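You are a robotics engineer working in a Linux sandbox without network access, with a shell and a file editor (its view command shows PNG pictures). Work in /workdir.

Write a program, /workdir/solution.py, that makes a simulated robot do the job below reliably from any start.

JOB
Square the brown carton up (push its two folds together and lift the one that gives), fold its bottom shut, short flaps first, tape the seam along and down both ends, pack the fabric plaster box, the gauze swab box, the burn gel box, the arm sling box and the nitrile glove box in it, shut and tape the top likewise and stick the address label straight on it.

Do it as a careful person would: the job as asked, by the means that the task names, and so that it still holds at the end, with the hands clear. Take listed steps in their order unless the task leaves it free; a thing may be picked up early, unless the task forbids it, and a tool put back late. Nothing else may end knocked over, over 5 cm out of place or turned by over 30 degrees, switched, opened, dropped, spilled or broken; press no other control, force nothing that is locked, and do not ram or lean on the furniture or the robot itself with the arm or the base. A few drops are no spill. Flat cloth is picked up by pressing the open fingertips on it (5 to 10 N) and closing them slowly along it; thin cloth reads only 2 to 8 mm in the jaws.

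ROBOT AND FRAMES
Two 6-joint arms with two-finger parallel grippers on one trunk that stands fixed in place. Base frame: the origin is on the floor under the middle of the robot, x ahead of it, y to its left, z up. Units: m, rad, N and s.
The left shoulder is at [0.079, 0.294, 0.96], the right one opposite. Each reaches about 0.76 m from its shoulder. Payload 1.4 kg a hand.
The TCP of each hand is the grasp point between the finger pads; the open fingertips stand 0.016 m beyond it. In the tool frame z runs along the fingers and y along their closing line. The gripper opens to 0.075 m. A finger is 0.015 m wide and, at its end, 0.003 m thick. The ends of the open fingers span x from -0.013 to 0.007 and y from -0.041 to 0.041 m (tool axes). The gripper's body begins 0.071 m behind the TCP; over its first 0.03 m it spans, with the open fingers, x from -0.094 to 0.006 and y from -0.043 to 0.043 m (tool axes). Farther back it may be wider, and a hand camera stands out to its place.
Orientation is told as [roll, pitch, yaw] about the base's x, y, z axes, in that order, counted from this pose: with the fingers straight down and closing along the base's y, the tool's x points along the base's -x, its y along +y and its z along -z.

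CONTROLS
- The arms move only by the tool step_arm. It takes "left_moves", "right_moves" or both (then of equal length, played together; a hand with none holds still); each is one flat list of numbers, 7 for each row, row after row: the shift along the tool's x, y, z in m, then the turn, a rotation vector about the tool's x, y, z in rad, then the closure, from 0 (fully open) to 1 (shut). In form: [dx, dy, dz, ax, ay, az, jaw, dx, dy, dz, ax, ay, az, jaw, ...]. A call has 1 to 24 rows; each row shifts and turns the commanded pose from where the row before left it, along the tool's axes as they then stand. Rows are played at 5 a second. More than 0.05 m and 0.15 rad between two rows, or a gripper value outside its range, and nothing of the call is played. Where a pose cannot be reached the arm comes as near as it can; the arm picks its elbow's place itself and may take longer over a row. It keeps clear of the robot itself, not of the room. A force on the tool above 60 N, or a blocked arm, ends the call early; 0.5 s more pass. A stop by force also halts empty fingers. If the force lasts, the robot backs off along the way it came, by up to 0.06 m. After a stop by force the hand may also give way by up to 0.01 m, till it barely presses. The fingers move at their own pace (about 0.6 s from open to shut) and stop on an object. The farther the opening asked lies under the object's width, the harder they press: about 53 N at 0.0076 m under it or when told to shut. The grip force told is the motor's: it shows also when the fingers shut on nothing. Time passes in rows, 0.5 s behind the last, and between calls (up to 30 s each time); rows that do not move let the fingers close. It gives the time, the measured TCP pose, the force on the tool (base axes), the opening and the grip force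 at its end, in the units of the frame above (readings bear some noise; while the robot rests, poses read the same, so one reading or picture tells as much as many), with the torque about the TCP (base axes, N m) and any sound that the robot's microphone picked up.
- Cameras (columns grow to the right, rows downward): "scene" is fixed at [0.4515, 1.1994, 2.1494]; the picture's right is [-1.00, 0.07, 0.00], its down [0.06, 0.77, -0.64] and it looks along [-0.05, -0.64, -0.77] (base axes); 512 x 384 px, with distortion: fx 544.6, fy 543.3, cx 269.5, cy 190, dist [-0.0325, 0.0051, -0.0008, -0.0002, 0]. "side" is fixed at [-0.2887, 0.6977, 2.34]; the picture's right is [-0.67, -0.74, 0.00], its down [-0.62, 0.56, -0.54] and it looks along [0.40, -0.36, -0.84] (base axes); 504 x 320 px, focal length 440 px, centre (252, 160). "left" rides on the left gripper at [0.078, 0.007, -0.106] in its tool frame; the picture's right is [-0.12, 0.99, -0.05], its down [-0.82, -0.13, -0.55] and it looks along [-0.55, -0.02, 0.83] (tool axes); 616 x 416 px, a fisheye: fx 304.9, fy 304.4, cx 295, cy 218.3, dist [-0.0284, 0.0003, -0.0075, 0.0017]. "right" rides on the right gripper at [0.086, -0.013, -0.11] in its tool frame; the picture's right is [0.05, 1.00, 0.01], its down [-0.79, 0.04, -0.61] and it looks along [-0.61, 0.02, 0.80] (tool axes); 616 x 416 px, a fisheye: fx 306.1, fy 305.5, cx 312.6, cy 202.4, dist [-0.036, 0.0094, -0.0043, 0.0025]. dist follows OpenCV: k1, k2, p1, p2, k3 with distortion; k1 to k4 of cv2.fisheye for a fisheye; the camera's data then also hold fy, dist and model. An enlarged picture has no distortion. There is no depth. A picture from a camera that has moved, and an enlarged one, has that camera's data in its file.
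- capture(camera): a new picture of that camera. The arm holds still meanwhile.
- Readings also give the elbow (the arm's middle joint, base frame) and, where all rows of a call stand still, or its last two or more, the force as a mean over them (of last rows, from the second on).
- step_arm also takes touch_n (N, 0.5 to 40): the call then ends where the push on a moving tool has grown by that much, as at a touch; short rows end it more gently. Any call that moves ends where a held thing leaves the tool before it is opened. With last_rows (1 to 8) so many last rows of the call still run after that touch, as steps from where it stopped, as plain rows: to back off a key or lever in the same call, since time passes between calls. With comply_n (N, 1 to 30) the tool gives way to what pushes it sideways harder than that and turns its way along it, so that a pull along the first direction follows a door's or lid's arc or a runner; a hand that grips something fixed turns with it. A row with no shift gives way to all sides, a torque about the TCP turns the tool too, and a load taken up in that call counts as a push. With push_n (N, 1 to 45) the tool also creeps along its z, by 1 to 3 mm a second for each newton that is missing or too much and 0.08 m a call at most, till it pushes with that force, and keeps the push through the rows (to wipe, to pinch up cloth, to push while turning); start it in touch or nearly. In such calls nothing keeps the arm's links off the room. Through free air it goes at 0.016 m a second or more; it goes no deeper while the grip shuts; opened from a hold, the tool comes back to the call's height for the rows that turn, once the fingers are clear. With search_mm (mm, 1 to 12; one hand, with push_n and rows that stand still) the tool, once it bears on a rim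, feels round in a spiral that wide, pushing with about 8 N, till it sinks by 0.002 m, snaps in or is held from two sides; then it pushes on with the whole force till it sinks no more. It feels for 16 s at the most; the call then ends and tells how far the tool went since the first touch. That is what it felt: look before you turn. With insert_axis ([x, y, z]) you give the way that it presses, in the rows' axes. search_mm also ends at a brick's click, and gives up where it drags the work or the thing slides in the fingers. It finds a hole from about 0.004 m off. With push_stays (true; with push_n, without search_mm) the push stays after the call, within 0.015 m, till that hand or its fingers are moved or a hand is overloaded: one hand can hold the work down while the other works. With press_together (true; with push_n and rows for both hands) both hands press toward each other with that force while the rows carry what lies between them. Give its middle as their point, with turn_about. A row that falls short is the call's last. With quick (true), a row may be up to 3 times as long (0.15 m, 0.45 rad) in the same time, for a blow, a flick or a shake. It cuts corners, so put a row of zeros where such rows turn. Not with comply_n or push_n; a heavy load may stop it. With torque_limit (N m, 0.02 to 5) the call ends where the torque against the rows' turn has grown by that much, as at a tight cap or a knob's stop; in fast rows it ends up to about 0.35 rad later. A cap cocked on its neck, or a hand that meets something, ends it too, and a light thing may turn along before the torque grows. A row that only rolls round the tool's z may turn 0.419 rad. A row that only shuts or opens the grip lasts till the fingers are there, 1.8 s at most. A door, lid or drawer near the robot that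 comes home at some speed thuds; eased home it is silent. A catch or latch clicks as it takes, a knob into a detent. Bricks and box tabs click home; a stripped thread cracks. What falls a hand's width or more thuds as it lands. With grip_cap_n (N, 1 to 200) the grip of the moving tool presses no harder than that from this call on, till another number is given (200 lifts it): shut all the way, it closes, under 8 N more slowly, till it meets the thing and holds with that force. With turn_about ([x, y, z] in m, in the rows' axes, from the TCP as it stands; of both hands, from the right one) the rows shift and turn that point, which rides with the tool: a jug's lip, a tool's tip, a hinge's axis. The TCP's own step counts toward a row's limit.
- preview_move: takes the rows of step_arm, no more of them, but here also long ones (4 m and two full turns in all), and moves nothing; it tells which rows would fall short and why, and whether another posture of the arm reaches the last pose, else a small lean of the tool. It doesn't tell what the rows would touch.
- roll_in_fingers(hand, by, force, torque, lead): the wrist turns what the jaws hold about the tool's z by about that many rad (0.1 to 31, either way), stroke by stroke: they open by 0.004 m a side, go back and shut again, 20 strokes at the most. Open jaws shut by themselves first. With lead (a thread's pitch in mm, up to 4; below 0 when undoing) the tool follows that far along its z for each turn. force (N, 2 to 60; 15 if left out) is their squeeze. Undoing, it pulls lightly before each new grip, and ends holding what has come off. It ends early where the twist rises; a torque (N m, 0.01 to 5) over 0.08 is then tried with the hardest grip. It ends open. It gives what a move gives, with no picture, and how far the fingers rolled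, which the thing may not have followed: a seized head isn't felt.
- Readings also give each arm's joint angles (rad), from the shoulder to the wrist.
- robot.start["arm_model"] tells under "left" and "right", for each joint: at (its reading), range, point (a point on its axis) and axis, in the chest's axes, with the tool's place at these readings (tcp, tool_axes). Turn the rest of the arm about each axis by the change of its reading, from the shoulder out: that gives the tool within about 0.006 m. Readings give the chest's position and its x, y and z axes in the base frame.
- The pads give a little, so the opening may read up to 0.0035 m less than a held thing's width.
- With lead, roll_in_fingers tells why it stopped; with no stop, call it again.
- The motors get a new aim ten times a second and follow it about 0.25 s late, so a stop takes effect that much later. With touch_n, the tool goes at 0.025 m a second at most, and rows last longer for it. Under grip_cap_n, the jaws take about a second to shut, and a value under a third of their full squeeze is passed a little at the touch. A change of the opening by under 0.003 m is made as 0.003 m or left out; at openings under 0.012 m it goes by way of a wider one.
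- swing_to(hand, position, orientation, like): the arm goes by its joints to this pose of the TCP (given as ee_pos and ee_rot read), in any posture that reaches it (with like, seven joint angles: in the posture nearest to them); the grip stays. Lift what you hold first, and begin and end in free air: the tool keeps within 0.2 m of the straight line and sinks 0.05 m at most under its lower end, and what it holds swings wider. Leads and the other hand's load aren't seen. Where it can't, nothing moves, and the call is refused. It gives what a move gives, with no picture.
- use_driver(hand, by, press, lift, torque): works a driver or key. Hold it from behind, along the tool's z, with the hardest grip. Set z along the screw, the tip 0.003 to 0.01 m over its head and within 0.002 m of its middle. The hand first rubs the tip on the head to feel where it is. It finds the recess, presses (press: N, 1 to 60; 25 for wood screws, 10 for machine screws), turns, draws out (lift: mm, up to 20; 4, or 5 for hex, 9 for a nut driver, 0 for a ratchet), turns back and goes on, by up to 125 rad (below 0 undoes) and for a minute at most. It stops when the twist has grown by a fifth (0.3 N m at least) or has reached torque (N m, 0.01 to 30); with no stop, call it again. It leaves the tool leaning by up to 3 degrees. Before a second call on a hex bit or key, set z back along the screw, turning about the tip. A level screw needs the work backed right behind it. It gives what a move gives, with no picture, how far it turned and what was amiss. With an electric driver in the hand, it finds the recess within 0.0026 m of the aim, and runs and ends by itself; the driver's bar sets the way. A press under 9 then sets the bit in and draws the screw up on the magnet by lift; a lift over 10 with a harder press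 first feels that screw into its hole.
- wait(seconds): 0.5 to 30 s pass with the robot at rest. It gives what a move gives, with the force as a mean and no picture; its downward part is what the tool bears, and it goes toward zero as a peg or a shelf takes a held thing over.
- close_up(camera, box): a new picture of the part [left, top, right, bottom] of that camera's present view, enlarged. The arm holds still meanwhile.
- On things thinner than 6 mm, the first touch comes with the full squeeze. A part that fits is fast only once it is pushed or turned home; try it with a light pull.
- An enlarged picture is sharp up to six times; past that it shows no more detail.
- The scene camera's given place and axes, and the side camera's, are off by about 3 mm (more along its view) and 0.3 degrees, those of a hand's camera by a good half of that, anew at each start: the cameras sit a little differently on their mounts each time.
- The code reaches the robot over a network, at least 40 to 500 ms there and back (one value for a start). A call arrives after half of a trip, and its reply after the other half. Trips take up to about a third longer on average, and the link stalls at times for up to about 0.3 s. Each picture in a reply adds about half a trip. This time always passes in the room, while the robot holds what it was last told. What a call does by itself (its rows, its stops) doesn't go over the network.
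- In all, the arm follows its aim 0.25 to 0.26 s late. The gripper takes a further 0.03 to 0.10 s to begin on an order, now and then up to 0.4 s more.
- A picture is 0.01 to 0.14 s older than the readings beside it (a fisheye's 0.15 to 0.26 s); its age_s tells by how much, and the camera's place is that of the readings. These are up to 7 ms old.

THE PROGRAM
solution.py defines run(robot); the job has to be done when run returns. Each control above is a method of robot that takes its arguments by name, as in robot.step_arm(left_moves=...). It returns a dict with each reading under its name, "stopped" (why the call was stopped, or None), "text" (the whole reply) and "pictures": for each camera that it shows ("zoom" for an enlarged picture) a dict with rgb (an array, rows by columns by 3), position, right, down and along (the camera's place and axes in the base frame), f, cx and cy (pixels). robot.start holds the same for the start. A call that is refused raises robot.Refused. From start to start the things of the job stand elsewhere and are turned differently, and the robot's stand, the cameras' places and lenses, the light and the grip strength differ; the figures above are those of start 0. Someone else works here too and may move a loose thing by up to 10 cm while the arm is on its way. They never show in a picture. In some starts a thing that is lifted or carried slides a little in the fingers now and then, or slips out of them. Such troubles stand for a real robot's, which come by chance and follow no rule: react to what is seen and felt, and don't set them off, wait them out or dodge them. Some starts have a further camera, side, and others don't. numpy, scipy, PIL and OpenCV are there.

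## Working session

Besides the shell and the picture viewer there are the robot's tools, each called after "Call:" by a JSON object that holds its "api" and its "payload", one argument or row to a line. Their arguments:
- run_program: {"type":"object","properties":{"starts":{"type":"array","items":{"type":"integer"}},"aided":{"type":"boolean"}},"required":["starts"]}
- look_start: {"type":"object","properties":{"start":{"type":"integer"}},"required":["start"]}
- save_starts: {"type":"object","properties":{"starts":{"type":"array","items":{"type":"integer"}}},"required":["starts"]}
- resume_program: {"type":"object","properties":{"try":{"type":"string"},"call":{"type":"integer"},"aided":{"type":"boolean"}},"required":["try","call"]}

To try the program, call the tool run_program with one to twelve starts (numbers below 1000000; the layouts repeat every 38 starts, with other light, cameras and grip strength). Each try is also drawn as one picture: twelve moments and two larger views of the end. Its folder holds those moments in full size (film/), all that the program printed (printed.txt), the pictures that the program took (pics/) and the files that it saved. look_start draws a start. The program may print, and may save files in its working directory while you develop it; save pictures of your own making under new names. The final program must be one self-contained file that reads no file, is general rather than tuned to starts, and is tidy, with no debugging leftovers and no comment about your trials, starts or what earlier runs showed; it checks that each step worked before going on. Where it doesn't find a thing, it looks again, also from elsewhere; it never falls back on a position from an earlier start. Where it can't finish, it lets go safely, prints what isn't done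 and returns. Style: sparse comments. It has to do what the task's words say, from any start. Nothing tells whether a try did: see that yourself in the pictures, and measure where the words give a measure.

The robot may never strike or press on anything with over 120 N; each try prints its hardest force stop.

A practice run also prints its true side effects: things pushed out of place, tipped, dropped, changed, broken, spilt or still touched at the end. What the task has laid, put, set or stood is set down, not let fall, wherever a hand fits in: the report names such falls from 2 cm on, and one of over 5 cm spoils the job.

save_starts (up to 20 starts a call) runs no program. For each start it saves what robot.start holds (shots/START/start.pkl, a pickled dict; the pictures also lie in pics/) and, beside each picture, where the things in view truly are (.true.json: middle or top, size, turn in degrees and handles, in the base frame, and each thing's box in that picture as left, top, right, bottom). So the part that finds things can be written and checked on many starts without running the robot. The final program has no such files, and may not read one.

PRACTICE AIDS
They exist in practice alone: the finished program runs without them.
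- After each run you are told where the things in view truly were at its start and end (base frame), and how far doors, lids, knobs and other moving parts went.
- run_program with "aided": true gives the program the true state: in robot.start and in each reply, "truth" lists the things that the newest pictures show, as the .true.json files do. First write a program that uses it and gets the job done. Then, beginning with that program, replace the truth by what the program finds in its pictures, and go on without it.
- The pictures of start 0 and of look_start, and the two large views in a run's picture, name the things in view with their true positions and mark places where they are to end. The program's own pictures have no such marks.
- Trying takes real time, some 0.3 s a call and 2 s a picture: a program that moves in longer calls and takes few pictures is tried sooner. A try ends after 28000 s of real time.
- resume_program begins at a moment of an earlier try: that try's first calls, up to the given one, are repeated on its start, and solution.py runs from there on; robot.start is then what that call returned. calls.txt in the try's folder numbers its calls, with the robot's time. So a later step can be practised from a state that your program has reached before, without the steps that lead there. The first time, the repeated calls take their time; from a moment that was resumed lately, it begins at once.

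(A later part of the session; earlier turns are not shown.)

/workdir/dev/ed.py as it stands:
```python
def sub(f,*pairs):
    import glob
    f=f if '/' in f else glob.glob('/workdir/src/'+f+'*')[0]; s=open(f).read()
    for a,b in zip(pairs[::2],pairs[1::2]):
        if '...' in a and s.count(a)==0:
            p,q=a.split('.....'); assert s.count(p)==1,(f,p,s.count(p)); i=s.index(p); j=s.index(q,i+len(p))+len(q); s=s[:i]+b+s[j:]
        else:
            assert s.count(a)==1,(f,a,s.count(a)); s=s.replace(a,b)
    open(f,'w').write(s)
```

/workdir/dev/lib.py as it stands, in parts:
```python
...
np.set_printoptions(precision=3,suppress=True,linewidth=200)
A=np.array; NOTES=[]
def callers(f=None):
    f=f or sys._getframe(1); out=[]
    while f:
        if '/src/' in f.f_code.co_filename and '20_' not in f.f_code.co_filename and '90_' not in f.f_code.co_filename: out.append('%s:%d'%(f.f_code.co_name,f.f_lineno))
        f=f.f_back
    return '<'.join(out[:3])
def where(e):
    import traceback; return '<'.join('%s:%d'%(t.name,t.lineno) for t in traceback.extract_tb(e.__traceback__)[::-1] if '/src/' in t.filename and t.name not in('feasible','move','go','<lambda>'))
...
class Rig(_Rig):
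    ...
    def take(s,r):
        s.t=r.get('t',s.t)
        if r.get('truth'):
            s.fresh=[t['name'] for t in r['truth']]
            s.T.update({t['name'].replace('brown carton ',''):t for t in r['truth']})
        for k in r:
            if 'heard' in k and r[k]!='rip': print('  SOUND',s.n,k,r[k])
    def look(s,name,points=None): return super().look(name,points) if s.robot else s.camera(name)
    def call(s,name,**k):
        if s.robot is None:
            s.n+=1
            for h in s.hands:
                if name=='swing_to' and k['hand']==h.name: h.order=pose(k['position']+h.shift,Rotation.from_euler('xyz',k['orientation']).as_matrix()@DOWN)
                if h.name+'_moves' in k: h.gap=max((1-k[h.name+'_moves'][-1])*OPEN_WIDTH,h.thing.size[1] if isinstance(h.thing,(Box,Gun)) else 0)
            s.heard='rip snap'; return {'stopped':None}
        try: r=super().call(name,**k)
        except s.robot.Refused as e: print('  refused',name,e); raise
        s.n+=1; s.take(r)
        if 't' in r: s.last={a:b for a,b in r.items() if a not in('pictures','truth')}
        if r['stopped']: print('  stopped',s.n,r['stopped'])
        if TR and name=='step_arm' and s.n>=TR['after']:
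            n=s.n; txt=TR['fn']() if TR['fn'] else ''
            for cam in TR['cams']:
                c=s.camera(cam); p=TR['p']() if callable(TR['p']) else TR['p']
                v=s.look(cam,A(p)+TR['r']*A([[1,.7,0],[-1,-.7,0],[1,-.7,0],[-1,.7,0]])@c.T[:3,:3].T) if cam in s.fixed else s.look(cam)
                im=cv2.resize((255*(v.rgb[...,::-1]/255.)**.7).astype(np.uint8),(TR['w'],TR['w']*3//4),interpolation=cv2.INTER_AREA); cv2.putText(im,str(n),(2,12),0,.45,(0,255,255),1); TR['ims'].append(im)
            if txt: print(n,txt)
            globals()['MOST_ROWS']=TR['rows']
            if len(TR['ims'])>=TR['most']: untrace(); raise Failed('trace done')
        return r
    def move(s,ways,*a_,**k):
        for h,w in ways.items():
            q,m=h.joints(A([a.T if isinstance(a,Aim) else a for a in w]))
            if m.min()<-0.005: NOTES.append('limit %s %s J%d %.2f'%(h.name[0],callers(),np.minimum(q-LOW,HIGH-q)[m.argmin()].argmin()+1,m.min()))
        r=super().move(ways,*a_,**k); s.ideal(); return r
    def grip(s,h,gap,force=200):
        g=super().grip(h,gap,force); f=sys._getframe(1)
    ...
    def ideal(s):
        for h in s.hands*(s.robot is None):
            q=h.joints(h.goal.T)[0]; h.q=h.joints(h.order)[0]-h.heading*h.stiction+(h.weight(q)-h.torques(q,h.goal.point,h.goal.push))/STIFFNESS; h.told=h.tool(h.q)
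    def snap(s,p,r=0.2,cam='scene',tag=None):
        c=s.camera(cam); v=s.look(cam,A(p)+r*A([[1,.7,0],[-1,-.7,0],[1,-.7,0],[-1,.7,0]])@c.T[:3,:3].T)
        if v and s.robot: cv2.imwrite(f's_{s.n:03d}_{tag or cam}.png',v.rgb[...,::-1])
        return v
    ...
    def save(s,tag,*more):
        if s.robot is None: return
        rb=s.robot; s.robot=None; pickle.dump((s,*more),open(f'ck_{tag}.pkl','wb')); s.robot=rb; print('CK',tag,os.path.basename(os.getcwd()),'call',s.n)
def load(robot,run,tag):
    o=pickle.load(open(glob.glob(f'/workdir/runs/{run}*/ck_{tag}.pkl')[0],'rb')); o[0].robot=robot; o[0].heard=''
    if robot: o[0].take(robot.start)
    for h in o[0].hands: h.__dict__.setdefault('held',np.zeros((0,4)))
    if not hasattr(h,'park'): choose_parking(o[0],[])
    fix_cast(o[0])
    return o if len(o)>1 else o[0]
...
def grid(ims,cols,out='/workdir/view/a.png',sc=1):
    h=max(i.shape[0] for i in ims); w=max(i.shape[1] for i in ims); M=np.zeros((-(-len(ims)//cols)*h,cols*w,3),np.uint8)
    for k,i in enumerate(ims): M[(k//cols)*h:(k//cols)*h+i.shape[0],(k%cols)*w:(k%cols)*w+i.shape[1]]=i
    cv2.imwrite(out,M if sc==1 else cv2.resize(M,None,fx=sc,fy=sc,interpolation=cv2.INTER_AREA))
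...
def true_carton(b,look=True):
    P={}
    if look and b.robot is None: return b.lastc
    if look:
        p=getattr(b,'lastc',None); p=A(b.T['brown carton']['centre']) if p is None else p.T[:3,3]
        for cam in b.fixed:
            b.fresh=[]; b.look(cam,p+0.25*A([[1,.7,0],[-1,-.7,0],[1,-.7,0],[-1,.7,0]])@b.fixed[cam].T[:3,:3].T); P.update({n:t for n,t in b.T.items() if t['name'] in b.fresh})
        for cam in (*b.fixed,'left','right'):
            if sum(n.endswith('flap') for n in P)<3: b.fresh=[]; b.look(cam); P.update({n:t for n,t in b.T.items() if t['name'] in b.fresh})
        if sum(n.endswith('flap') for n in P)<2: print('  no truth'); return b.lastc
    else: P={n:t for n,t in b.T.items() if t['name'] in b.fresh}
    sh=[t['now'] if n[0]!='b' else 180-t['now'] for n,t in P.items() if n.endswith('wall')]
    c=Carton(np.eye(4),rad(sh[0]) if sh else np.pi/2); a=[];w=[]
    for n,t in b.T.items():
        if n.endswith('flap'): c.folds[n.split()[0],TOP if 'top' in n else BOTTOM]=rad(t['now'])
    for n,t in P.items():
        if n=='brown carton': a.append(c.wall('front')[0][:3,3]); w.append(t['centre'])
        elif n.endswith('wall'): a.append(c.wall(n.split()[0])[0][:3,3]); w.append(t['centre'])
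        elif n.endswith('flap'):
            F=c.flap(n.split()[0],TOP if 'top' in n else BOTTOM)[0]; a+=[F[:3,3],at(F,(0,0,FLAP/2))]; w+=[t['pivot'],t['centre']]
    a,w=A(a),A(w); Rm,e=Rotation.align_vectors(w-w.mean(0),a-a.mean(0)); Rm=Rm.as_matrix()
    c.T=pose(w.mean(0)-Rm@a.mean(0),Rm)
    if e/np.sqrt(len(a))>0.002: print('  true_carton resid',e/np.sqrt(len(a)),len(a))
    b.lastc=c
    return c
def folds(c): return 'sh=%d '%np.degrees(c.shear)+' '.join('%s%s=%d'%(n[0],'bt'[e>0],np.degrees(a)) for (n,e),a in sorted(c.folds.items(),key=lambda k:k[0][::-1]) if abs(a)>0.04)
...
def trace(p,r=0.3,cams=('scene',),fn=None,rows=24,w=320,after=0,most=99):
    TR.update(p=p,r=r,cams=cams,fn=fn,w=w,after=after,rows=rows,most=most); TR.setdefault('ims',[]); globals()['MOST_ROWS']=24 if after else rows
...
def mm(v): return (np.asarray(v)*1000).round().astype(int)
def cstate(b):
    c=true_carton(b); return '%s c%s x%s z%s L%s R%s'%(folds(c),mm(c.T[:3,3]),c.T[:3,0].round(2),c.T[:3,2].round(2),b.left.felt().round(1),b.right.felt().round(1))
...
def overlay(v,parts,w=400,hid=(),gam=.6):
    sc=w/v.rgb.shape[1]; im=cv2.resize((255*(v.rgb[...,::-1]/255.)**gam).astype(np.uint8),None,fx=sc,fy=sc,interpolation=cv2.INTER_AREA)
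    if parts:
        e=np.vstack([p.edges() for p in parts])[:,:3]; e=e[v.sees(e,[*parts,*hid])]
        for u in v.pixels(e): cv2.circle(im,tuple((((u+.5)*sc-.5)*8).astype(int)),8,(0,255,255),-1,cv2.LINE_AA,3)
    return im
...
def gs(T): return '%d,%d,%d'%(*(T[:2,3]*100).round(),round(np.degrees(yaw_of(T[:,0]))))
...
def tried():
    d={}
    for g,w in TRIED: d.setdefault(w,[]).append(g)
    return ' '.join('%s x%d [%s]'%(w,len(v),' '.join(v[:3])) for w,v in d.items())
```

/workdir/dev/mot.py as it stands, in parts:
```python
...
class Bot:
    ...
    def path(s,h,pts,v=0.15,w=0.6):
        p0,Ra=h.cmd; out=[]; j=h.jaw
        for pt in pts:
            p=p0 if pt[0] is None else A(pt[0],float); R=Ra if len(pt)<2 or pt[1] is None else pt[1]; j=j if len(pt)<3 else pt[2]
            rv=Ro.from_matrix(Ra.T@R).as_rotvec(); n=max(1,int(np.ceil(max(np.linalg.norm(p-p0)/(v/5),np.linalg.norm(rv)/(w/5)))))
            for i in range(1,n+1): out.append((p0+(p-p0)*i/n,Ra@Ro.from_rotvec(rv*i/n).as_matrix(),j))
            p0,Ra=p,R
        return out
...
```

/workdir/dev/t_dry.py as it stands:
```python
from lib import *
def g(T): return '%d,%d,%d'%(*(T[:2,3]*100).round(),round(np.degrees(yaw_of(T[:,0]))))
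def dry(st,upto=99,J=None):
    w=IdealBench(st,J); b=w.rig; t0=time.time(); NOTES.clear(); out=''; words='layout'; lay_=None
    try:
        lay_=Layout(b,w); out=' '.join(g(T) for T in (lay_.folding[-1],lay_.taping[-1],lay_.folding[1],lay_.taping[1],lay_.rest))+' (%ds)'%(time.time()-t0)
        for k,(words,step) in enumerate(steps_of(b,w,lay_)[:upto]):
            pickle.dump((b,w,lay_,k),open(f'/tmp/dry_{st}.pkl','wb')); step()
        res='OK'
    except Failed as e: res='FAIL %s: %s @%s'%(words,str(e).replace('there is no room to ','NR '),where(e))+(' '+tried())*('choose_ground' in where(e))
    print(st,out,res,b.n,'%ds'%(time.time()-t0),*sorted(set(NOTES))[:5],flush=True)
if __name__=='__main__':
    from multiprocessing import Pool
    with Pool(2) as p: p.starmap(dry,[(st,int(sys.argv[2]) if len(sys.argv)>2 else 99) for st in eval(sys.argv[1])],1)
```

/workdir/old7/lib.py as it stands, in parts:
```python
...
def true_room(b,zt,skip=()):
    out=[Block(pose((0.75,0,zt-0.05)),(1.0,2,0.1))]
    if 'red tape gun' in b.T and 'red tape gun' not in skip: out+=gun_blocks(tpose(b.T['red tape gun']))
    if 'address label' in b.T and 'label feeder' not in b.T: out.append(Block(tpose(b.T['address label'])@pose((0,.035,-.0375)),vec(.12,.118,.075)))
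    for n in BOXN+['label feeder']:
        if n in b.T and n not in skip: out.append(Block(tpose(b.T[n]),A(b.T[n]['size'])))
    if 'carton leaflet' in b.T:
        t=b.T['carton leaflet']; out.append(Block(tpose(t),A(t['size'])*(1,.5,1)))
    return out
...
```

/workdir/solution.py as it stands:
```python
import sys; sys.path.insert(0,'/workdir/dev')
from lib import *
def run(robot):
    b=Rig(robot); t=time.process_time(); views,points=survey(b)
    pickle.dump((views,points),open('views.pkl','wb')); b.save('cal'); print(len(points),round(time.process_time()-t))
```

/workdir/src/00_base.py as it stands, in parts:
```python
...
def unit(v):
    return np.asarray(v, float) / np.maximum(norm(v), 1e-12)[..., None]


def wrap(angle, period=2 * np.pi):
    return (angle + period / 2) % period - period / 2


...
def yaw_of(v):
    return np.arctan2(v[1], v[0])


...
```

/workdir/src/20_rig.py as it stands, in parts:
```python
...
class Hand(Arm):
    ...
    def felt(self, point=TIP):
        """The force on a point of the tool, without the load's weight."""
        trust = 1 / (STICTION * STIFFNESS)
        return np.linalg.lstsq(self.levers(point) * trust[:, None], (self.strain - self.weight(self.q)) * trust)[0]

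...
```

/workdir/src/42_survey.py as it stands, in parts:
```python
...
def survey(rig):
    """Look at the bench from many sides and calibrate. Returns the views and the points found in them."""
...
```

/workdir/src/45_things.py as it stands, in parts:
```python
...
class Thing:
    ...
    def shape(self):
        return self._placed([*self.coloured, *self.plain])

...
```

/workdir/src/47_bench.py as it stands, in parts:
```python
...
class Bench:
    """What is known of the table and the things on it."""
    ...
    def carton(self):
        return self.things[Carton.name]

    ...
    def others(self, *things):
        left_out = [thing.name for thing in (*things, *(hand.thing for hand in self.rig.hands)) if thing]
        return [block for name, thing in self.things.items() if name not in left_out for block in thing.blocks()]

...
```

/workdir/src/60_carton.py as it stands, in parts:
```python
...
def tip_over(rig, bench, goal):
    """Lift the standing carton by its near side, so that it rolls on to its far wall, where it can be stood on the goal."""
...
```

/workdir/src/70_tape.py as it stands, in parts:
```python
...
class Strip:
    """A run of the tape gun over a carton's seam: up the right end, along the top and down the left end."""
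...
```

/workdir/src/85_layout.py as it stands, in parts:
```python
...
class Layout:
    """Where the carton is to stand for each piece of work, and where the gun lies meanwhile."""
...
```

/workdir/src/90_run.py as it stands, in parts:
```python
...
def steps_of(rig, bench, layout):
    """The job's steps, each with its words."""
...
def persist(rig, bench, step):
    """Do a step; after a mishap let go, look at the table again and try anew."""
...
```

```bash
cd /workdir/dev; python3 - <<'E'
from ed import sub
sub('/workdir/dev/lib.py',"            s.fresh=[t['name'] for t in r['truth']]\n","            s.fresh=s.fresh*KEEP[0]+[t['name'] for t in r['truth']]\n",
"print('  SOUND',s.n,k,r[k])","say(s.n,'SOUND',r[k])","print('  refused',name,e)","say(s.n,'refused',name,e)","print('  stopped',s.n,r['stopped'])","say(s.n,'stopped',r['stopped'],callers())",
"print('  true_carton resid',e/np.sqrt(len(a)),len(a))","say('  true_carton resid %.3f'%(e/np.sqrt(len(a))))",
"        s.n+=1; s.take(r)\n","        s.n+=1; s.take(r)\n        with open('who.txt','a') as f: print(s.n,name,callers(),*['%s%s g%.1f F%s e%s'%(h.name[0],mm(h.T[:3,3]),h.gap*1000,h.felt(h.goal.point).round(1),mm(h.miss)) for h in s.hands if h.name+'_moves' in k],r.get('heard') or '',file=f)\n",
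"A=np.array; NOTES=[]\n","""A=np.array; NOTES=[]; KEEP=[0]
import warnings; warnings.filterwarnings('ignore','Optimal rotation')
def say(*a):
    with open('log.txt','a') as f: print(*a,file=f)
""")
E
cat > main.py <<'E'
from lib import *
import lib
TN={'tape gun':'red tape gun','label feeder':'address label'}
LAST=[]
lib.DEBUG=lambda w,views,thing,found,support,share: LAST.append((views,thing,found,support,share))
def err(a,c):
    d=mm((a.T-c.T)[:3,3]); r=np.degrees(log(a.T[:3,:3]@c.T[:3,:3].T)).round().astype(int)
    return '%d,%d,%d/%d'%(*d,r[2])+('(%d,%d)'%tuple(r[:2]) if np.abs(r[:2]).max()>1 else '')
_glance=Bench.glance
def glance(s,*guesses,spread=None):
    b=s.rig; b.fresh=[]; KEEP[0]=1; LAST.clear(); t0=time.process_time()
    r=_glance(s,*guesses,spread=spread); KEEP[0]=0
    views,_,f,sup,sh=next((x for x in LAST if x[2] is r),LAST[-1]); txt=''
    if isinstance(f,Carton):
        txt=folds(f)
        if sum(n.endswith('flap') for n in set(b.fresh))>=2:
            c=true_carton(b,False); txt+=' ERR '+err(f,c)+' sh%d '%np.degrees(c.shear)+' '.join('%s%s=%d'%(n[0],'bt'[e>0],np.degrees(a)) for (n,e),a in c.folds.items() if abs(a-f.folds.get((n,e),0))>.09 and any(n in x and ('top' if e>0 else 'bottom') in x for x in b.fresh))
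    elif TN.get(f.name,f.name) in b.fresh:
        t=b.T[TN.get(f.name,f.name)]; txt='ERR %s/%d tilt%s'%(mm(f.T[:3,3]-t['centre']),np.degrees(wrap(yaw_of(f.T[:,0])-rad(t['yaw']),FLAT)),t.get('tilt'))
    say(b.n,'SEE' if r else 'MISS',f.name[:7],callers().replace('find:','').split('<',1)[-1] if 'find:' in callers()[:5] else callers().rsplit('<',1)[0],''.join(v.name[:2] for v in views),'%d/%d'%(sup*100,sh*100),'d',err(f,guesses[0]),txt)
    os.makedirs('fit',exist_ok=True)
    if views: grid([overlay(v,f.shape(),360,s.others(f)) for v in views],4,'fit/%d.jpg'%b.n); pickle.dump(([lean(v) for v in views],guesses,spread,s.others(f),f),open('fit/%d.pkl'%b.n,'wb'))
    return r
def lean(v):
    import copy; v=copy.copy(v); v.__dict__.pop('tones',None); return v
Bench.glance=glance
_let=lib.let_go
def let_go(b,w):
    e=sys.exception(); say(b.n,'TROUBLE',e,where(e)); print(' ',b.n,where(e)[:70]); b.snap(w.carton.T[:3,3],.35); _let(b,w)
lib.let_go=let_go
_roll=Strip.roll
def roll(s,*a): n=s.rig.n; ok=_roll(s,*a); say(s.rig.n,'roll',a[0],ok,s.rig.n-n,'calls off',mm(s.off)); return ok
Strip.roll=roll
def main(robot,resume=None,upto=99):
    t0=time.time(); words='survey'; k0=0
    try:
        if resume: k0=resume[1]; b,w,lay=load(robot,resume[0],str(k0))
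        else:
            b=Rig(robot); views,P=survey(b); b.save('cal'); pickle.dump(([lean(v) for v in views],P),open('views.pkl','wb')); w=Bench(b,views,P); del views; LAST.clear()
        if k0==0: lay=Layout(b,w)
        say('layout',*[gs(T) for T in (lay.folding[-1],lay.taping[-1],lay.folding[1],lay.taping[1],lay.rest)])
        for k,(words,step) in list(enumerate(steps_of(b,w,lay)))[k0:]:
            b.save(str(k),w,lay); say('== %d %s call %d t=%d real %d cpu %d'%(k,words,b.n,b.t,time.time()-t0,time.process_time()),*NOTES); NOTES.clear()
            if k>=upto: break
            persist(b,w,step)
        print('DONE',b.n,'calls',round(time.time()-t0),'s')
    except Failed as e: print('FAILED',words,b.n,e,where(e)); say('FAILED',e,where(e),tried(),*NOTES)
E
python3 - <<'E'
from ed import sub
sub('/workdir/dev/lib.py',"; print('CK',tag,os.path.basename(os.getcwd()),'call',s.n)","")
E
cat > sol <<'E'
#!/bin/sh
# usage: sol ['resume=("082",5),upto=9']
printf 'import os,sys\nfor k in ("OMP_NUM_THREADS","OPENBLAS_NUM_THREADS"): os.environ[k]="1"\nsys.path.insert(0,"/workdir/dev")\nfrom main import *\ndef run(robot): main(robot,%s)\n' "$1" > /workdir/solution.py
E
chmod +x sol; ./sol; df -h /workdir | tail -1
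```

```text
/dev/vda        252G  3.4G   78G   5% /
```

Call:
{"api": "run_program", "payload": {
  "starts": [30],
  "aided": true
}}

```text
start 30: the program ran to its end; ended at 1584 s after 943 calls; force stops 0; side effects: none; picture: runs/083_start30/film.png
truly, at the start (base frame, m): brown carton middle [0.361, -0.005, 0.746], turned -88.0 degrees; fabric plaster box middle [0.604, -0.515, 0.756], turned -148.0 degrees; brown carton inside top [0.317, -0.007, 0.823], turned -88.0 degrees; gauze swab box middle [0.336, 0.217, 0.762], turned -99.0 degrees; burn gel box middle [0.359, 0.325, 0.758], turned -162.0 degrees; arm sling box middle [0.453, 0.254, 0.758], turned -43.0 degrees; nitrile glove box middle [0.254, -0.473, 0.759], turned 69.0 degrees; address label middle [0.66, 0.171, 0.819], turned -98.0 degrees; red tape gun middle [0.393, -0.344, 0.773], turned -47.0 degrees; brown carton right bottom flap middle [0.282, -0.192, 0.748], turned to -0.0 degrees (shut 90.0, open 0.0); brown carton right wall middle [0.367, -0.19, 0.748], turned to 2.0 degrees (shut 90.0, open 0.0); brown carton back bottom flap middle [0.277, -0.157, 0.754], turned to 0.0 degrees (shut 90.0, open 0.0); brown carton back wall middle [0.366, -0.155, 0.754], turned to 178.0 degrees (shut 90.0, open 0.0); brown carton back top flap middle [0.455, -0.152, 0.754], turned to 0.0 degrees (shut 90.0, open 0.0)
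truly, at the end (base frame, m): brown carton middle [0.452, -0.113, 0.796], turned -69.0 degrees; fabric plaster box middle [0.37, -0.196, 0.763], turned -77.0 degrees; gauze swab box middle [0.34, -0.11, 0.77], turned -77.0 degrees; burn gel box middle [0.436, -0.178, 0.765], turned -68.0 degrees; nitrile glove box middle [0.399, -0.083, 0.766], turned 102.0 degrees; address label middle [0.342, -0.155, 0.849], turned -159.0 degrees; red tape gun middle [0.393, -0.344, 0.773], turned -47.0 degrees; brown carton right wall middle [0.42, -0.246, 0.796], turned to 89.2 degrees (shut 90.0, open 0.0); brown carton right top flap middle [0.406, -0.21, 0.843], turned to 89.9 degrees (shut 90.0, open 0.0); brown carton back top flap middle [0.345, -0.155, 0.847], turned to 90.2 degrees (shut 90.0, open 0.0); brown carton back wall middle [0.309, -0.169, 0.796], turned to 90.8 degrees (shut 90.0, open 0.0); brown carton front top flap middle [0.416, -0.127, 0.847], turned to 90.2 degrees (shut 90.0, open 0.0); brown carton left top flap middle [0.355, -0.072, 0.843], turned to 89.9 degrees (shut 90.0, open 0.0); brown carton left wall middle [0.341, -0.036, 0.796], turned to 89.2 degrees (shut 90.0, open 0.0); carton leaflet middle [0.653, -0.125, 0.876], turned -96.0 degrees
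truly, parts that move: brown carton right bottom flap turns from 90 (shut) to 0 (open) degrees: -0 at the start, -0 to 143.9 on the way, 89.7 at the end; brown carton right wall turns from 90 (shut) to 0 (open) degrees: 2 at the start, 2 to 89.4 on the way, 89.2 at the end; brown carton back bottom flap turns from 90 (shut) to 0 (open) degrees: 0 at the start, -13.9 to 90.3 on the way, 90 at the end; brown carton back wall turns from 90 (shut) to 0 (open) degrees: 178 at the start, 45 to 178 on the way, 90.8 at the end; brown carton back top flap turns from 90 (shut) to 0 (open) degrees: 0 at the start, -12.4 to 90.3 on the way, 90.2 at the end; brown carton front bottom flap turns from 90 (shut) to 0 (open) degrees: 0 at the start, -1.5 to 90.3 on the way, 90 at the end; brown carton left wall turns from 90 (shut) to 0 (open) degrees: 2 at the start, 2 to 135 on the way, 89.2 at the end; brown carton left bottom flap turns from 90 (shut) to 0 (open) degrees: 0 at the start, 0 to 130.9 on the way, 89.7 at the end
trouble: a flap was not gripped
  418 pinch_card:188<stand_up:175<stand:208<persist:33
DONE 943 calls 1610 s
```

```bash
cd /workdir
cut -c1-175 runs/083_start30/log.txt | sed 's/ bb=9[0-9] fb=9[0-9]//; s/[a-z_]*:[0-9]*<//' | awk '/^==/{print $2,$(NF-5),$(NF-2),$NF; next} {print}' | cut -c1-150 | head -70
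```

```text
layout 36,-8,30 36,-8,40 38,-17,10 38,-14,20 39,-47,45
0 66 87 49
1 66 87 49
71 SEE tape gu take:41 scsi 62/56 d 0,0,0/0 ERR [-5 -2  2]/0 tilt0
80 SEE tape gu lay:57 sisc 67/59 d 1,2,1/-1 ERR [-4 -1  2]/-1 tilt1
2 89 128 50
3 89 128 50
101 SEE carton push_folds:61 scsi 49/83 d 0,0,0/0 sh=2  ERR -5,-1,2/0 sh2 
120 SEE carton square:94 scsi 48/66 d 9,-4,0/0 sh=87  ERR -5,3,1/0 sh90 
4 120 174 52
5 120 174 52
125 SEE carton stand_up:172 scsi 50/67 d 0,0,0/0 sh=87  ERR -5,-1,2/0 sh87 
138 SEE carton stand:208 scsi 43/68 d 0,-6,-1/0 sh=86  ERR -5,-2,1/0 sh86 
6 138 211 55
148 SEE carton fold_short_flaps:43 scsi 49/75 d 1,0,-1/0 sh=86  ERR -4,-1,1/0 sh86 
167 SEE carton fold_short_flaps:51 scsi 48/69 d 0,1,0/-1 sh=87 lb=78 rb=84 ERR -4,-2,1/0 sh87 
7 167 257 59
171 SEE carton fold_long_flaps:106 scsi 49/69 d 0,1,0/0 sh=87 lb=78 rb=84 ERR -4,-1,1/0 sh87 
183 SEE carton fold_long_flaps:115 scsi 52/67 d 5,3,0/3 sh=88 fb=43 lb=87 rb=86 ERR -5,-2,2/0 sh88 
208 SEE carton fold_long_flaps:128 scsi 54/71 d -11,-7,0/-3 sh=89 bb=51 fb=43 lb=88 rb=90 ERR -5,-2,1/0 sh89 
216 SEE carton fold_long_flaps:137 scsi 54/70 d 1,2,0/0 sh=89 bb=51 fb=39 lb=86 rb=86 ERR -4,-1,2/0 sh89 
8 216 359 63
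221 SEE tape gu take:41 sisc 61/53 d -2,1,0/0 ERR [-5 -1  2]/-1 tilt0
233 SEE tape gu see_held:181 scsi 48/47 d 1,-1,2/-1 ERR [-4 -1  0]/15 tilt91
241 SEE carton hold_long_flaps:128 scsi 55/70 d 0,0,0/0 sh=89 bb=51 fb=38 lb=86 rb=86 ERR -5,-2,2/0 sh89 
251 SEE carton hold_long_flaps:131 scsi 51/75 d -3,-3,0/0 sh=89 bb=90 fb=89 lb=89 rb=89 ERR -4,-2,2/0 sh89 
260 roll 0 True 8 calls off [ 5 -5  0]
271 roll 1 True 10 calls off [ 5 -5  0]
294 roll 1 True 19 calls off [ 5 -5  4]
313 roll 2 True 8 calls off [-1  1  4]
316 SOUND snap
328 SEE tape gu lay:57 sisc 66/59 d 2,2,2/-1(-2,-1) ERR [-4 -1  3]/-1 tilt2
9 336 585 69
10 336 585 69
345 SEE carton clasp:110 scsi 48/69 d 1,0,0/0 sh=88 bb=89 fb=89 lb=89 rb=89 ERR -5,-3,2/1 sh89 
356 MISS carton tip_over:136 scsi 21/49 d 6,-15,0/-1 sh=90 lb=89 rb=89 ERR -42,-25,-45/0(-14,89) sh89 
362 SEE carton find:168 scsi 45/61 d 0,0,0/0 sh=89 bb=89 fb=90 lb=90 rb=89 ERR -5,-2,1/0 sh89 
369 SEE carton clasp:110 scsi 47/62 d 0,0,0/0 sh=89 bb=89 fb=90 lb=90 rb=89 ERR -5,-2,1/0 sh89 
379 MISS carton tip_over:136 scsi 19/38 d 37,7,47/-1(15,-89) sh=90 bb=88 fb=90 lb=90 rb=89 ERR 95,15,2/0 sh89 
385 SEE carton find:168 scsi 44/62 d 0,1,0/0 sh=89 bb=88 fb=89 lb=90 rb=89 ERR -5,-1,3/0 sh89 
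395 SEE carton clasp:110 scsi 44/64 d 0,0,0/0 sh=89 bb=88 fb=89 lb=90 rb=89 ERR -5,-1,3/0 sh89 
406 SEE carton tip_over:136 scsi 50/60 d 1,1,0/-1 sh=89 bb=88 fb=90 lb=90 rb=89 ERR -5,-1,2/0 sh89 
411 SEE carton stand_up:172 scsi 51/61 d 0,0,0/0 sh=89 bb=88 fb=90 lb=90 rb=89 ERR -5,-1,2/0 sh89 
418 TROUBLE a flap was not gripped stand_up:175<stand:208<persist:33
429 SEE carton 168 scsi 50/60 d 35,3,0/4 sh=89 bb=87 fb=92 lb=90 rb=89 ERR -5,-1,2/0 sh89 
434 MISS arm sli review:192 sc 71/3 d 0,1,0/0 ERR [-6 -1  0]/0 tilt0
448 SEE arm sli find:168 scri 72/41 d 0,1,0/0 ERR [-6  0  2]/0 tilt0
452 SEE carton stand_up:172 scsi 51/62 d 0,0,0/0 sh=89 bb=88 fb=92 lb=90 rb=89 ERR -5,-1,2/0 sh89 
466 SEE carton stand:208 scsi 45/63 d -1,4,-1/0 sh=89 bb=87 fb=92 lb=90 rb=89 ERR -5,-1,4/0 sh89 
11 466 781 100
468 SEE carton pack_one:27 scsi 47/63 d 0,0,-1/0 sh=89 bb=87 fb=92 lb=90 rb=90 ERR -5,0,3/0 sh89 
472 SEE nitrile take:41 siri 73/54 d 0,1,0/0 ERR [-5 -1  3]/0 tilt0
481 SEE nitrile lay:57 scsiri 70/63 d 0,-3,0/0 ERR [-5  0  2]/0 tilt17
12 487 814 102
489 SEE carton pack_one:27 scsi 45/57 d 0,-2,0/0 sh=89 bb=87 fb=92 lb=90 rb=90 ERR -5,-2,3/0 sh89 
494 SEE gauze s take:41 scsi 75/17 d 0,5,0/1 ERR [-7 -2  1]/0 tilt0
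506 MISS gauze s lay:57 scsiri 62/11 d 0,4,8/-1 ERR [-4 -2  2]/0 tilt8
13 513 849 105
515 SEE carton pack_one:27 scsi 48/57 d -9,1,0/1 sh=89 bb=87 fb=92 lb=90 rb=90 ERR -4,0,3/0 sh89 
520 SEE burn ge take:41 lesi 74/67 d -1,0,0/-1 ERR [-6 -2  1]/0 tilt0
530 SEE burn ge lay:57 scsile 59/53 d 0,0,-3/0 ERR [-6 -2  0]/0 tilt0
544 SEE burn ge take:41 lesc 74/69 d 0,1,0/0 ERR [-7  0  1]/0 tilt0
556 SEE burn ge lay:57 scleri 48/33 d -2,0,0/-2 ERR [-7 -6  5]/-2 tilt9
14 563 920 111
565 SEE carton pack_one:27 scsi 50/62 d 0,0,0/0 sh=89 bb=87 fb=92 lb=90 rb=90 ERR -5,0,3/0 sh89 
571 SEE fabric  take:41 siri 71/42 d -2,0,-1/-1 ERR [-6 -1  1]/0 tilt0
583 SEE fabric  lay:57 scri 72/49 d 0,0,0/-1 ERR [-6 -1  1]/0 tilt1
596 SEE fabric  take:41 lesi 76/58 d -1,-1,0/1 ERR [-6 -3  1]/0 tilt0
606 SEE fabric  lay:57 leri 62/32 d -1,0,2/-1 ERR [-5 -4  2]/-1 tilt8
15 614 1013 125
```

View /workdir/runs/083_start30/film.png

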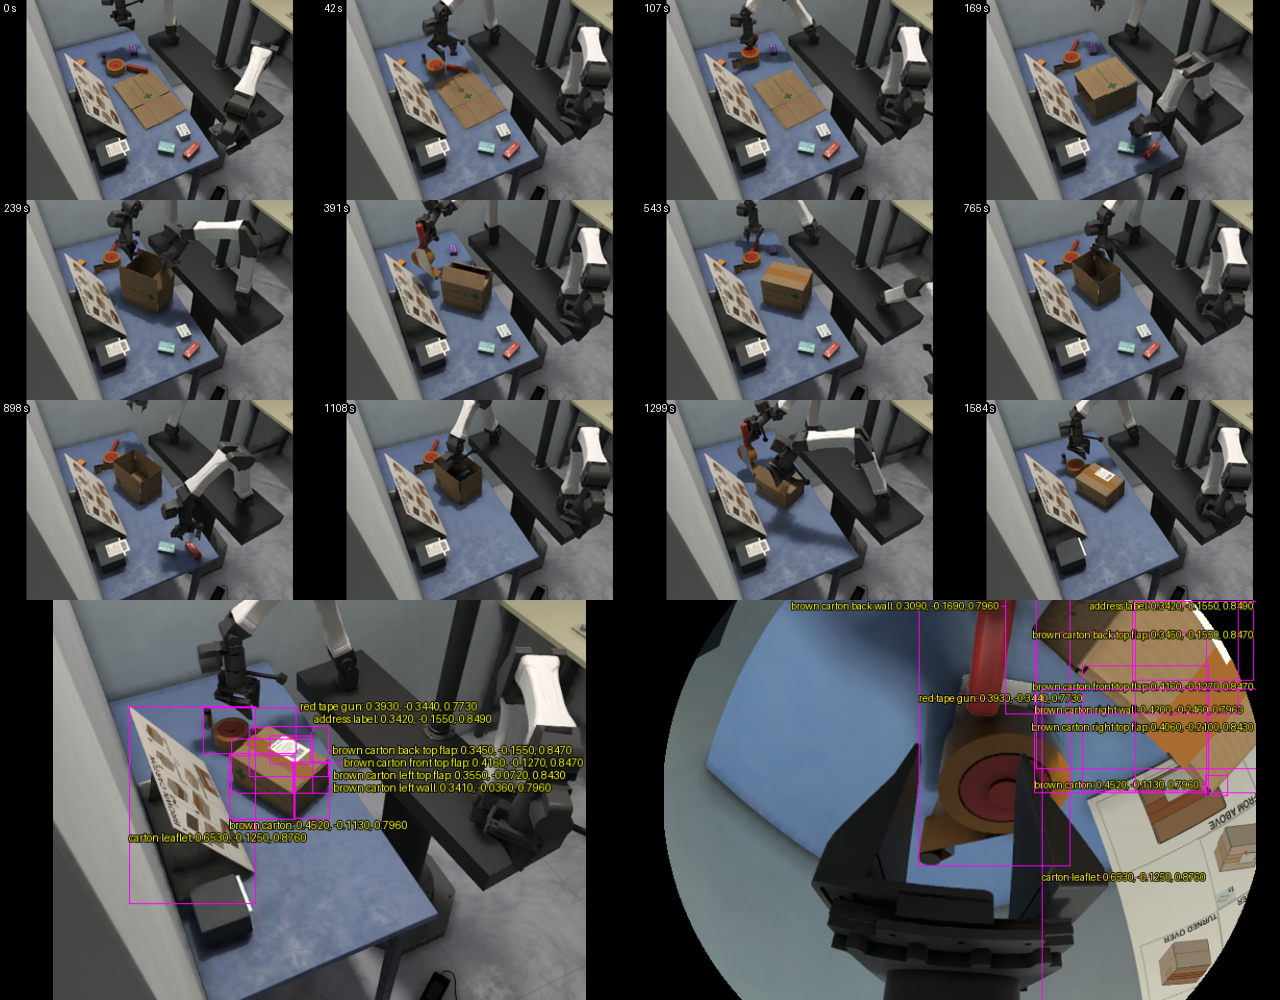

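```bash
cd /workdir/runs/083_start30; (cd ../../dev; nohup ./py t_dry.py 'range(38)' > /tmp/dry.txt &) ; grep -v SEE log.txt | sed -n '/== 15/,$p' | cut -c1-130; grep -i 'SEE \(label\|addr\)' log.txt; awk '($1>=340&&$1<=350)||($1>=370&&$1<=373)||($1>=396&&$1<=399)||($1>=412&&$1<=418)' who.txt | grep step_arm | cut -d' ' -f1,4- | tr -s ' '; grep -A12 '== 1[67]' log.txt | grep 'long_flaps:137\|flaps:51' | sort -u| cut -c1-150
```

```text
== 15 pack the boxes call 614 t=1038 real 1013 cpu 125
== 16 fold the top's short flaps call 662 t=1114 real 1080 cpu 132
== 17 fold the top's long flaps call 692 t=1170 real 1127 cpu 135
== 18 tape the top call 743 t=1262 real 1246 cpu 138
791 roll 0 True 8 calls off [0 0 0]
802 roll 1 True 10 calls off [0 0 0]
825 roll 1 True 19 calls off [0 0 1]
843 roll 2 True 8 calls off [-2  6  1]
844 SOUND snap, rip
851 SOUND snap
== 19 stick the label on call 864 t=1439 real 1482 cpu 143
== 20 press the label down call 900 t=1508 real 1547 cpu 145
== 21 put the tape gun back call 918 t=1550 real 1582 cpu 146
873 SEE label f confirm:172<take_label:36 scsi 59/76 d 0,1,0/-1 ERR [-5 -2 -1]/0 tilt0
918 SEE address press_label:81 scsi 76/85 d -3,1,0/0 ERR [-6 -1  2]/0 tilt0
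340 r[ 367 -523 841] g0.0 F[ 0.2 -0. 0.4] e[ 0 -1 0] 
341 r[ 418 -264 877] g0.0 F[ 2.5 1.2 -0.1] e[ -49 -269 -42] 
342 r[ 417 -245 883] g0.0 F[ 0.7 1.1 -0.6] e[ 2 -21 -6] 
343 r[ 403 -227 881] g0.0 F[ 0.3 1.1 -0.4] e[ 14 -20 3] 
346 l[243 -10 866] g0.0 F[-3.7 4.4 -1.1] e[-10 11 3] r[ 393 -216 881] g0.0 F[ 5.1 -3.7 0.3] e[ 10 -12 -1] 
347 l[351 -45 878] g0.0 F[-1.9 6. 0.4] e[-107 34 -10] r[ 390 -298 883] g0.0 F[ 0.5 -5.9 -0.9] e[-2 83 -3] 
348 l[351 -45 878] g0.0 F[-1.9 6. 0.4] e[ 7 1 -2] r[ 390 -298 883] g0.0 F[ 0.4 -6. -0.8] e[ 4 -2 5] 
349 l[353 -29 875] g0.0 F[ 0. -0.6 -0.4] e[ 4 -15 2] r[ 398 -315 887] g0.0 F[ 0.2 0.1 -0.1] e[-3 15 0] 
350 l[350 -7 878] g0.0 F[-0.1 -0.7 -0.8] e[ 4 -23 -2] 
370 l[342 -53 882] g0.0 F[-1.4 6.7 0.1] e[-3 16 -1] r[ 379 -301 879] g0.0 F[ 1.6 -5.3 -0.8] e[ 2 -15 0] 
371 l[355 -55 905] g0.0 F[-2. 7.6 2.1] e[-15 4 -25] r[ 394 -303 892] g0.0 F[ 0.5 -7.3 1.7] e[-15 2 -12] 
372 l[346 -37 887] g0.0 F[-3.1 2.5 1.7] e[ 4 -14 2] r[ 396 -315 887] g0.0 F[ 0.1 -0.3 0.6] e[-3 16 0] 
373 l[342 -14 891] g0.0 F[-2.3 1.9 1.4] e[ 4 -22 -2] 
396 l[247 -63 872] g0.0 F[-0.8 3.9 -1.2] e[-6 17 -3] r[ 279 -319 874] g0.0 F[ 3. -3.6 -0.8] e[ 1 -16 0] 
397 l[362 -46 883] g0.0 F[-0.7 5.2 1.7] e[-120 -16 -16] r[ 397 -302 883] g0.0 F[ 6.5 -5. 2.7] e[-119 -19 -9] 
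398 l[356 -29 876] g0.0 F[ 0.2 -1.4 -0.4] e[ 1 -15 -2] r[ 401 -317 880] g0.0 F[ 0.9 0.7 -0.1] e[-4 15 0] 
399 l[351 -8 877] g0.0 F[ 0.3 -1.9 -0.6] e[ 3 -21 -2] 
412 r[ 216 -222 975] g59.8 F[ 81.9 -67.3 -56.9] e[-16 41 2] 
413 r[ 283 -254 890] g59.8 F[ 37. -55.1 -34.7] e[-83 73 87] 
414 r[ 275 -255 892] g59.8 F[ 32.2 -55.7 -31.6] e[12 71 9] 
415 r[ 269 -254 895] g59.8 F[ 26.2 -56.6 -27.5] e[17 70 5] 
416 r[ 266 -244 898] g59.8 F[ 17.6 -54.3 -24.4] e[19 59 2] 
417 r[ 276 -238 914] g13.9 F[ 33.8 -54.7 -29. ] e[ 9 53 -15] 
418 r[ 277 -237 917] g0.0 F[ 33.6 -55.8 -30. ] e[12 52 2] 
692 SEE carton fold_short_flaps:51 scsi 52/65 d 0,0,0/0 sh=89 bb=87 fb=92 lb=89 rb=90 lt=78 rt=80 ERR -5,-1,2/0 sh89 
743 SEE carton fold_long_flaps:137 scsi 56/66 d -3,0,-2/0 sh=89 bb=87 fb=92 lb=89 rb=90 bt=50 ft=34 lt=85 rt=87 ERR -5,-1,3/0 sh89 
```

```bash
cd /workdir; python3 - <<'E'
import sys; sys.path.insert(0,'dev'); from ed import sub
sub('/workdir/dev/lib.py',"""        with open('who.txt','a') as f: print(s.n,name,callers(),.....file=f)\n""","""        s.line=[s.n,name,callers(),r.get('heard') or '']+[l for l in r.get('text','').split('\\n') if name=='step_arm' and not l.startswith(('left_','right_','t:','chest','heard','truth'))]
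        if name!='step_arm': s.who()
""",
"        r=super().move(ways,*a_,**k); s.ideal(); return r\n","""        try: super().move(ways,*a_,**k); s.ideal()
        finally: s.robot and s.who(*ways)
    def who(s,*hs):
        with open('who.txt','a') as f: print(*s.line,*['%s%s g%.1f F%s e%s'%(h.name[0],mm(h.T[:3,3]),h.gap*1000,h.felt(h.goal.point).round(1),mm(h.miss)) for h in hs],file=f)
""")
E
cat > solution.py <<'E'
import sys; sys.path.insert(0,'/workdir/dev')
from main import *
def run(robot):
    b,w,lay=load(robot,'083','10')
    _c=lib.clasp
    def c(b,w,ways,end):
        for h,way in ways.items(): print(h.name,[(round(a.T[2,2],2),(a.T[:3,:3].T@unit(a.push)).round(1).tolist(),mm(a.T[2,3])) for a in way[::2]])
        trace(w.carton.T[:3,3],.3,fn=lambda:cstate(b)[29:],w=220,after=346,rows=4,most=8); _c(b,w,ways,end)
    lib.clasp=c
    try: tip_over(b,w,lay.folding[1])
    except Failed as e: print(e)
E
sed -n '407,412p' runs/083_start30/who.txt | cut -c1-150
```

```text
407 step_arm travel:130<hover:158<stand_up:171 r[ 190 -503 1021] g59.8 F[-0.4  0.2  1.3] e[ 1 -1 -1] 
408 step_arm travel:137<hover:158<stand_up:171 r[ 237 -290  976] g59.8 F[ 0.8 -1.3 -1.6] e[ -48 -204   37] 
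409 step_arm travel:137<hover:158<stand_up:171 r[ 216 -222  975] g59.8 F[ 82.1 -67.4 -56.9] e[ 12 -72   1] 
410 close_up pictures:118<glance:145<find:168 
411 close_up pictures:118<glance:145<find:168 
412 step_arm travel:137<hover:158<reach:163 r[ 216 -222  975] g59.8 F[ 81.9 -67.3 -56.9] e[-16  41   2] 
```

Call:
{"api": "resume_program", "payload": {
  "try": "083_start30",
  "call": 336,
  "aided": true
}}

```text
start 30: the program ran to its end; ended at 579 s after 41 calls; force stops 0; side effects: rc carton right is still touched; rc carton left is still touched; picture: runs/084_start30/film.png
truly, at the start (base frame, m): brown carton middle [0.361, -0.005, 0.746], turned -88.0 degrees; fabric plaster box middle [0.604, -0.515, 0.756], turned -148.0 degrees; brown carton inside top [0.317, -0.007, 0.823], turned -88.0 degrees; gauze swab box middle [0.336, 0.217, 0.762], turned -99.0 degrees; burn gel box middle [0.359, 0.325, 0.758], turned -162.0 degrees; arm sling box middle [0.453, 0.254, 0.758], turned -43.0 degrees; nitrile glove box middle [0.254, -0.473, 0.759], turned 69.0 degrees; address label middle [0.66, 0.171, 0.819], turned -98.0 degrees; red tape gun middle [0.393, -0.344, 0.773], turned -47.0 degrees; brown carton right bottom flap middle [0.282, -0.192, 0.748], turned to -0.0 degrees (shut 90.0, open 0.0); brown carton right wall middle [0.367, -0.19, 0.748], turned to 2.0 degrees (shut 90.0, open 0.0); brown carton back bottom flap middle [0.277, -0.157, 0.754], turned to 0.0 degrees (shut 90.0, open 0.0); brown carton back wall middle [0.366, -0.155, 0.754], turned to 178.0 degrees (shut 90.0, open 0.0); brown carton back top flap middle [0.455, -0.152, 0.754], turned to 0.0 degrees (shut 90.0, open 0.0)
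truly, at the end (base frame, m): brown carton middle [0.507, -0.153, 0.872], turned 99.0 degrees; fabric plaster box middle [0.604, -0.515, 0.756], turned -148.0 degrees; brown carton inside top [0.436, -0.163, 0.925], turned 99.0 degrees; gauze swab box middle [0.337, 0.223, 0.762], turned -98.0 degrees; burn gel box middle [0.359, 0.325, 0.758], turned -162.0 degrees; arm sling box middle [0.453, 0.254, 0.758], turned -43.0 degrees; nitrile glove box middle [0.254, -0.473, 0.759], turned 69.0 degrees; address label middle [0.66, 0.171, 0.819], turned -98.0 degrees; brown carton right wall middle [0.413, -0.054, 0.878], turned to 89.2 degrees (shut 90.0, open 0.0); brown carton left wall middle [0.449, -0.275, 0.884], turned to 89.2 degrees (shut 90.0, open 0.0); brown carton left bottom flap middle [0.448, -0.235, 0.929], turned to 90.0 degrees (shut 90.0, open 0.0); brown carton right bottom flap middle [0.424, -0.09, 0.926], turned to 90.0 degrees (shut 90.0, open 0.0); brown carton right top flap middle [0.404, -0.057, 0.794], turned to -0.6 degrees (shut 90.0, open 0.0); brown carton left top flap middle [0.439, -0.279, 0.8], turned to 0.0 degrees (shut 90.0, open 0.0); brown carton back wall middle [0.356, -0.175, 0.89], turned to 90.8 degrees (shut 90.0, open 0.0); brown carton back bottom flap middle [0.399, -0.167, 0.936], turned to 90.2 degrees (shut 90.0, open 0.0)
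truly, parts that move: brown carton right bottom flap turns from 90 (shut) to 0 (open) degrees: -0 at the start, -0 to 143.9 on the way, 90 at the end; brown carton right wall turns from 90 (shut) to 0 (open) degrees: 2 at the start, 2 to 135 on the way, 89.2 at the end; brown carton back bottom flap turns from 90 (shut) to 0 (open) degrees: 0 at the start, -13.9 to 90.3 on the way, 90.2 at the end; brown carton back wall turns from 90 (shut) to 0 (open) degrees: 178 at the start, 45 to 178 on the way, 90.8 at the end; brown carton back top flap turns from 90 (shut) to 0 (open) degrees: 0 at the start, -0.3 to 2.1 on the way, 1.4 at the end; brown carton front bottom flap turns from 90 (shut) to 0 (open) degrees: 0 at the start, -1.5 to 90.3 on the way, 90.3 at the end; brown carton left wall turns from 90 (shut) to 0 (open) degrees: 2 at the start, 2 to 135 on the way, 89.2 at the end; brown carton left bottom flap turns from 90 (shut) to 0 (open) degrees: 0 at the start, 0 to 130.9 on the way, 90 at the end
left [(np.float64(-0.18), [-0.3, 0.7, 0.7], np.int64(868)), (np.float64(-0.18), [-0.3, 0.5, 0.8], np.int64(916)), (np.float64(-0.18), [-0.3, 0.2, 0.9], np.int64(917))]
right [(np.float64(-0.18), [0.4, 0.8, 0.5], np.int64(880)), (np.float64(-0.18), [0.4, 0.8, 0.4], np.int64(928)), (np.float64(-0.18), [0.3, 0.7, 0.6], np.int64(928))]
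346  c[368 -77 871] x[-0.64  0.77 -0.  ] z[ 0. -0. -1.] L[-3.9  5.  -1. ] R[ 3.9 -4.1 -0.3]
350  c[376 -80 884] x[-0.61  0.79  0.  ] z[-0.17 -0.13 -0.98] L[-3.4  3.6 -0.7] R[ 5.1 -2.   1.1]
354  c[385 -98 892] x[-0.52  0.86  0.  ] z[-0.39 -0.23 -0.89] L[-2.8  3.6 -0.3] R[ 4.9 -2.6  1.1]
358  c[ 395 -125  893] x[-0.39  0.92  0.  ] z[-0.52 -0.22 -0.83] L[-2.   4.3  1.2] R[ 4.3 -3.1  0.1]
362  c[ 409 -150  890] x[-0.28  0.96  0.  ] z[-0.57 -0.16 -0.81] L[-1.7  3.4 -0.1] R[ 5.7 -2.6  0.6]
366  c[ 423 -164  886] x[-0.2   0.98 -0.  ] z[-0.5  -0.1  -0.86] L[-1.4  4.4  0.8] R[ 3.4 -4.9  1.9]
370  c[ 431 -165  881] x[-0.16  0.99 -0.03] z[-0.11 -0.05 -0.99] L[-1.7  4.8  0.3] R[ 1.7 -6.3  1.6]
374  c[ 431 -165  881] x[-0.16  0.99 -0.03] z[-0.11 -0.05 -0.99] L[-1.7  4.8  0.3] R[ 1.7 -6.3  1.6]
trace done
```

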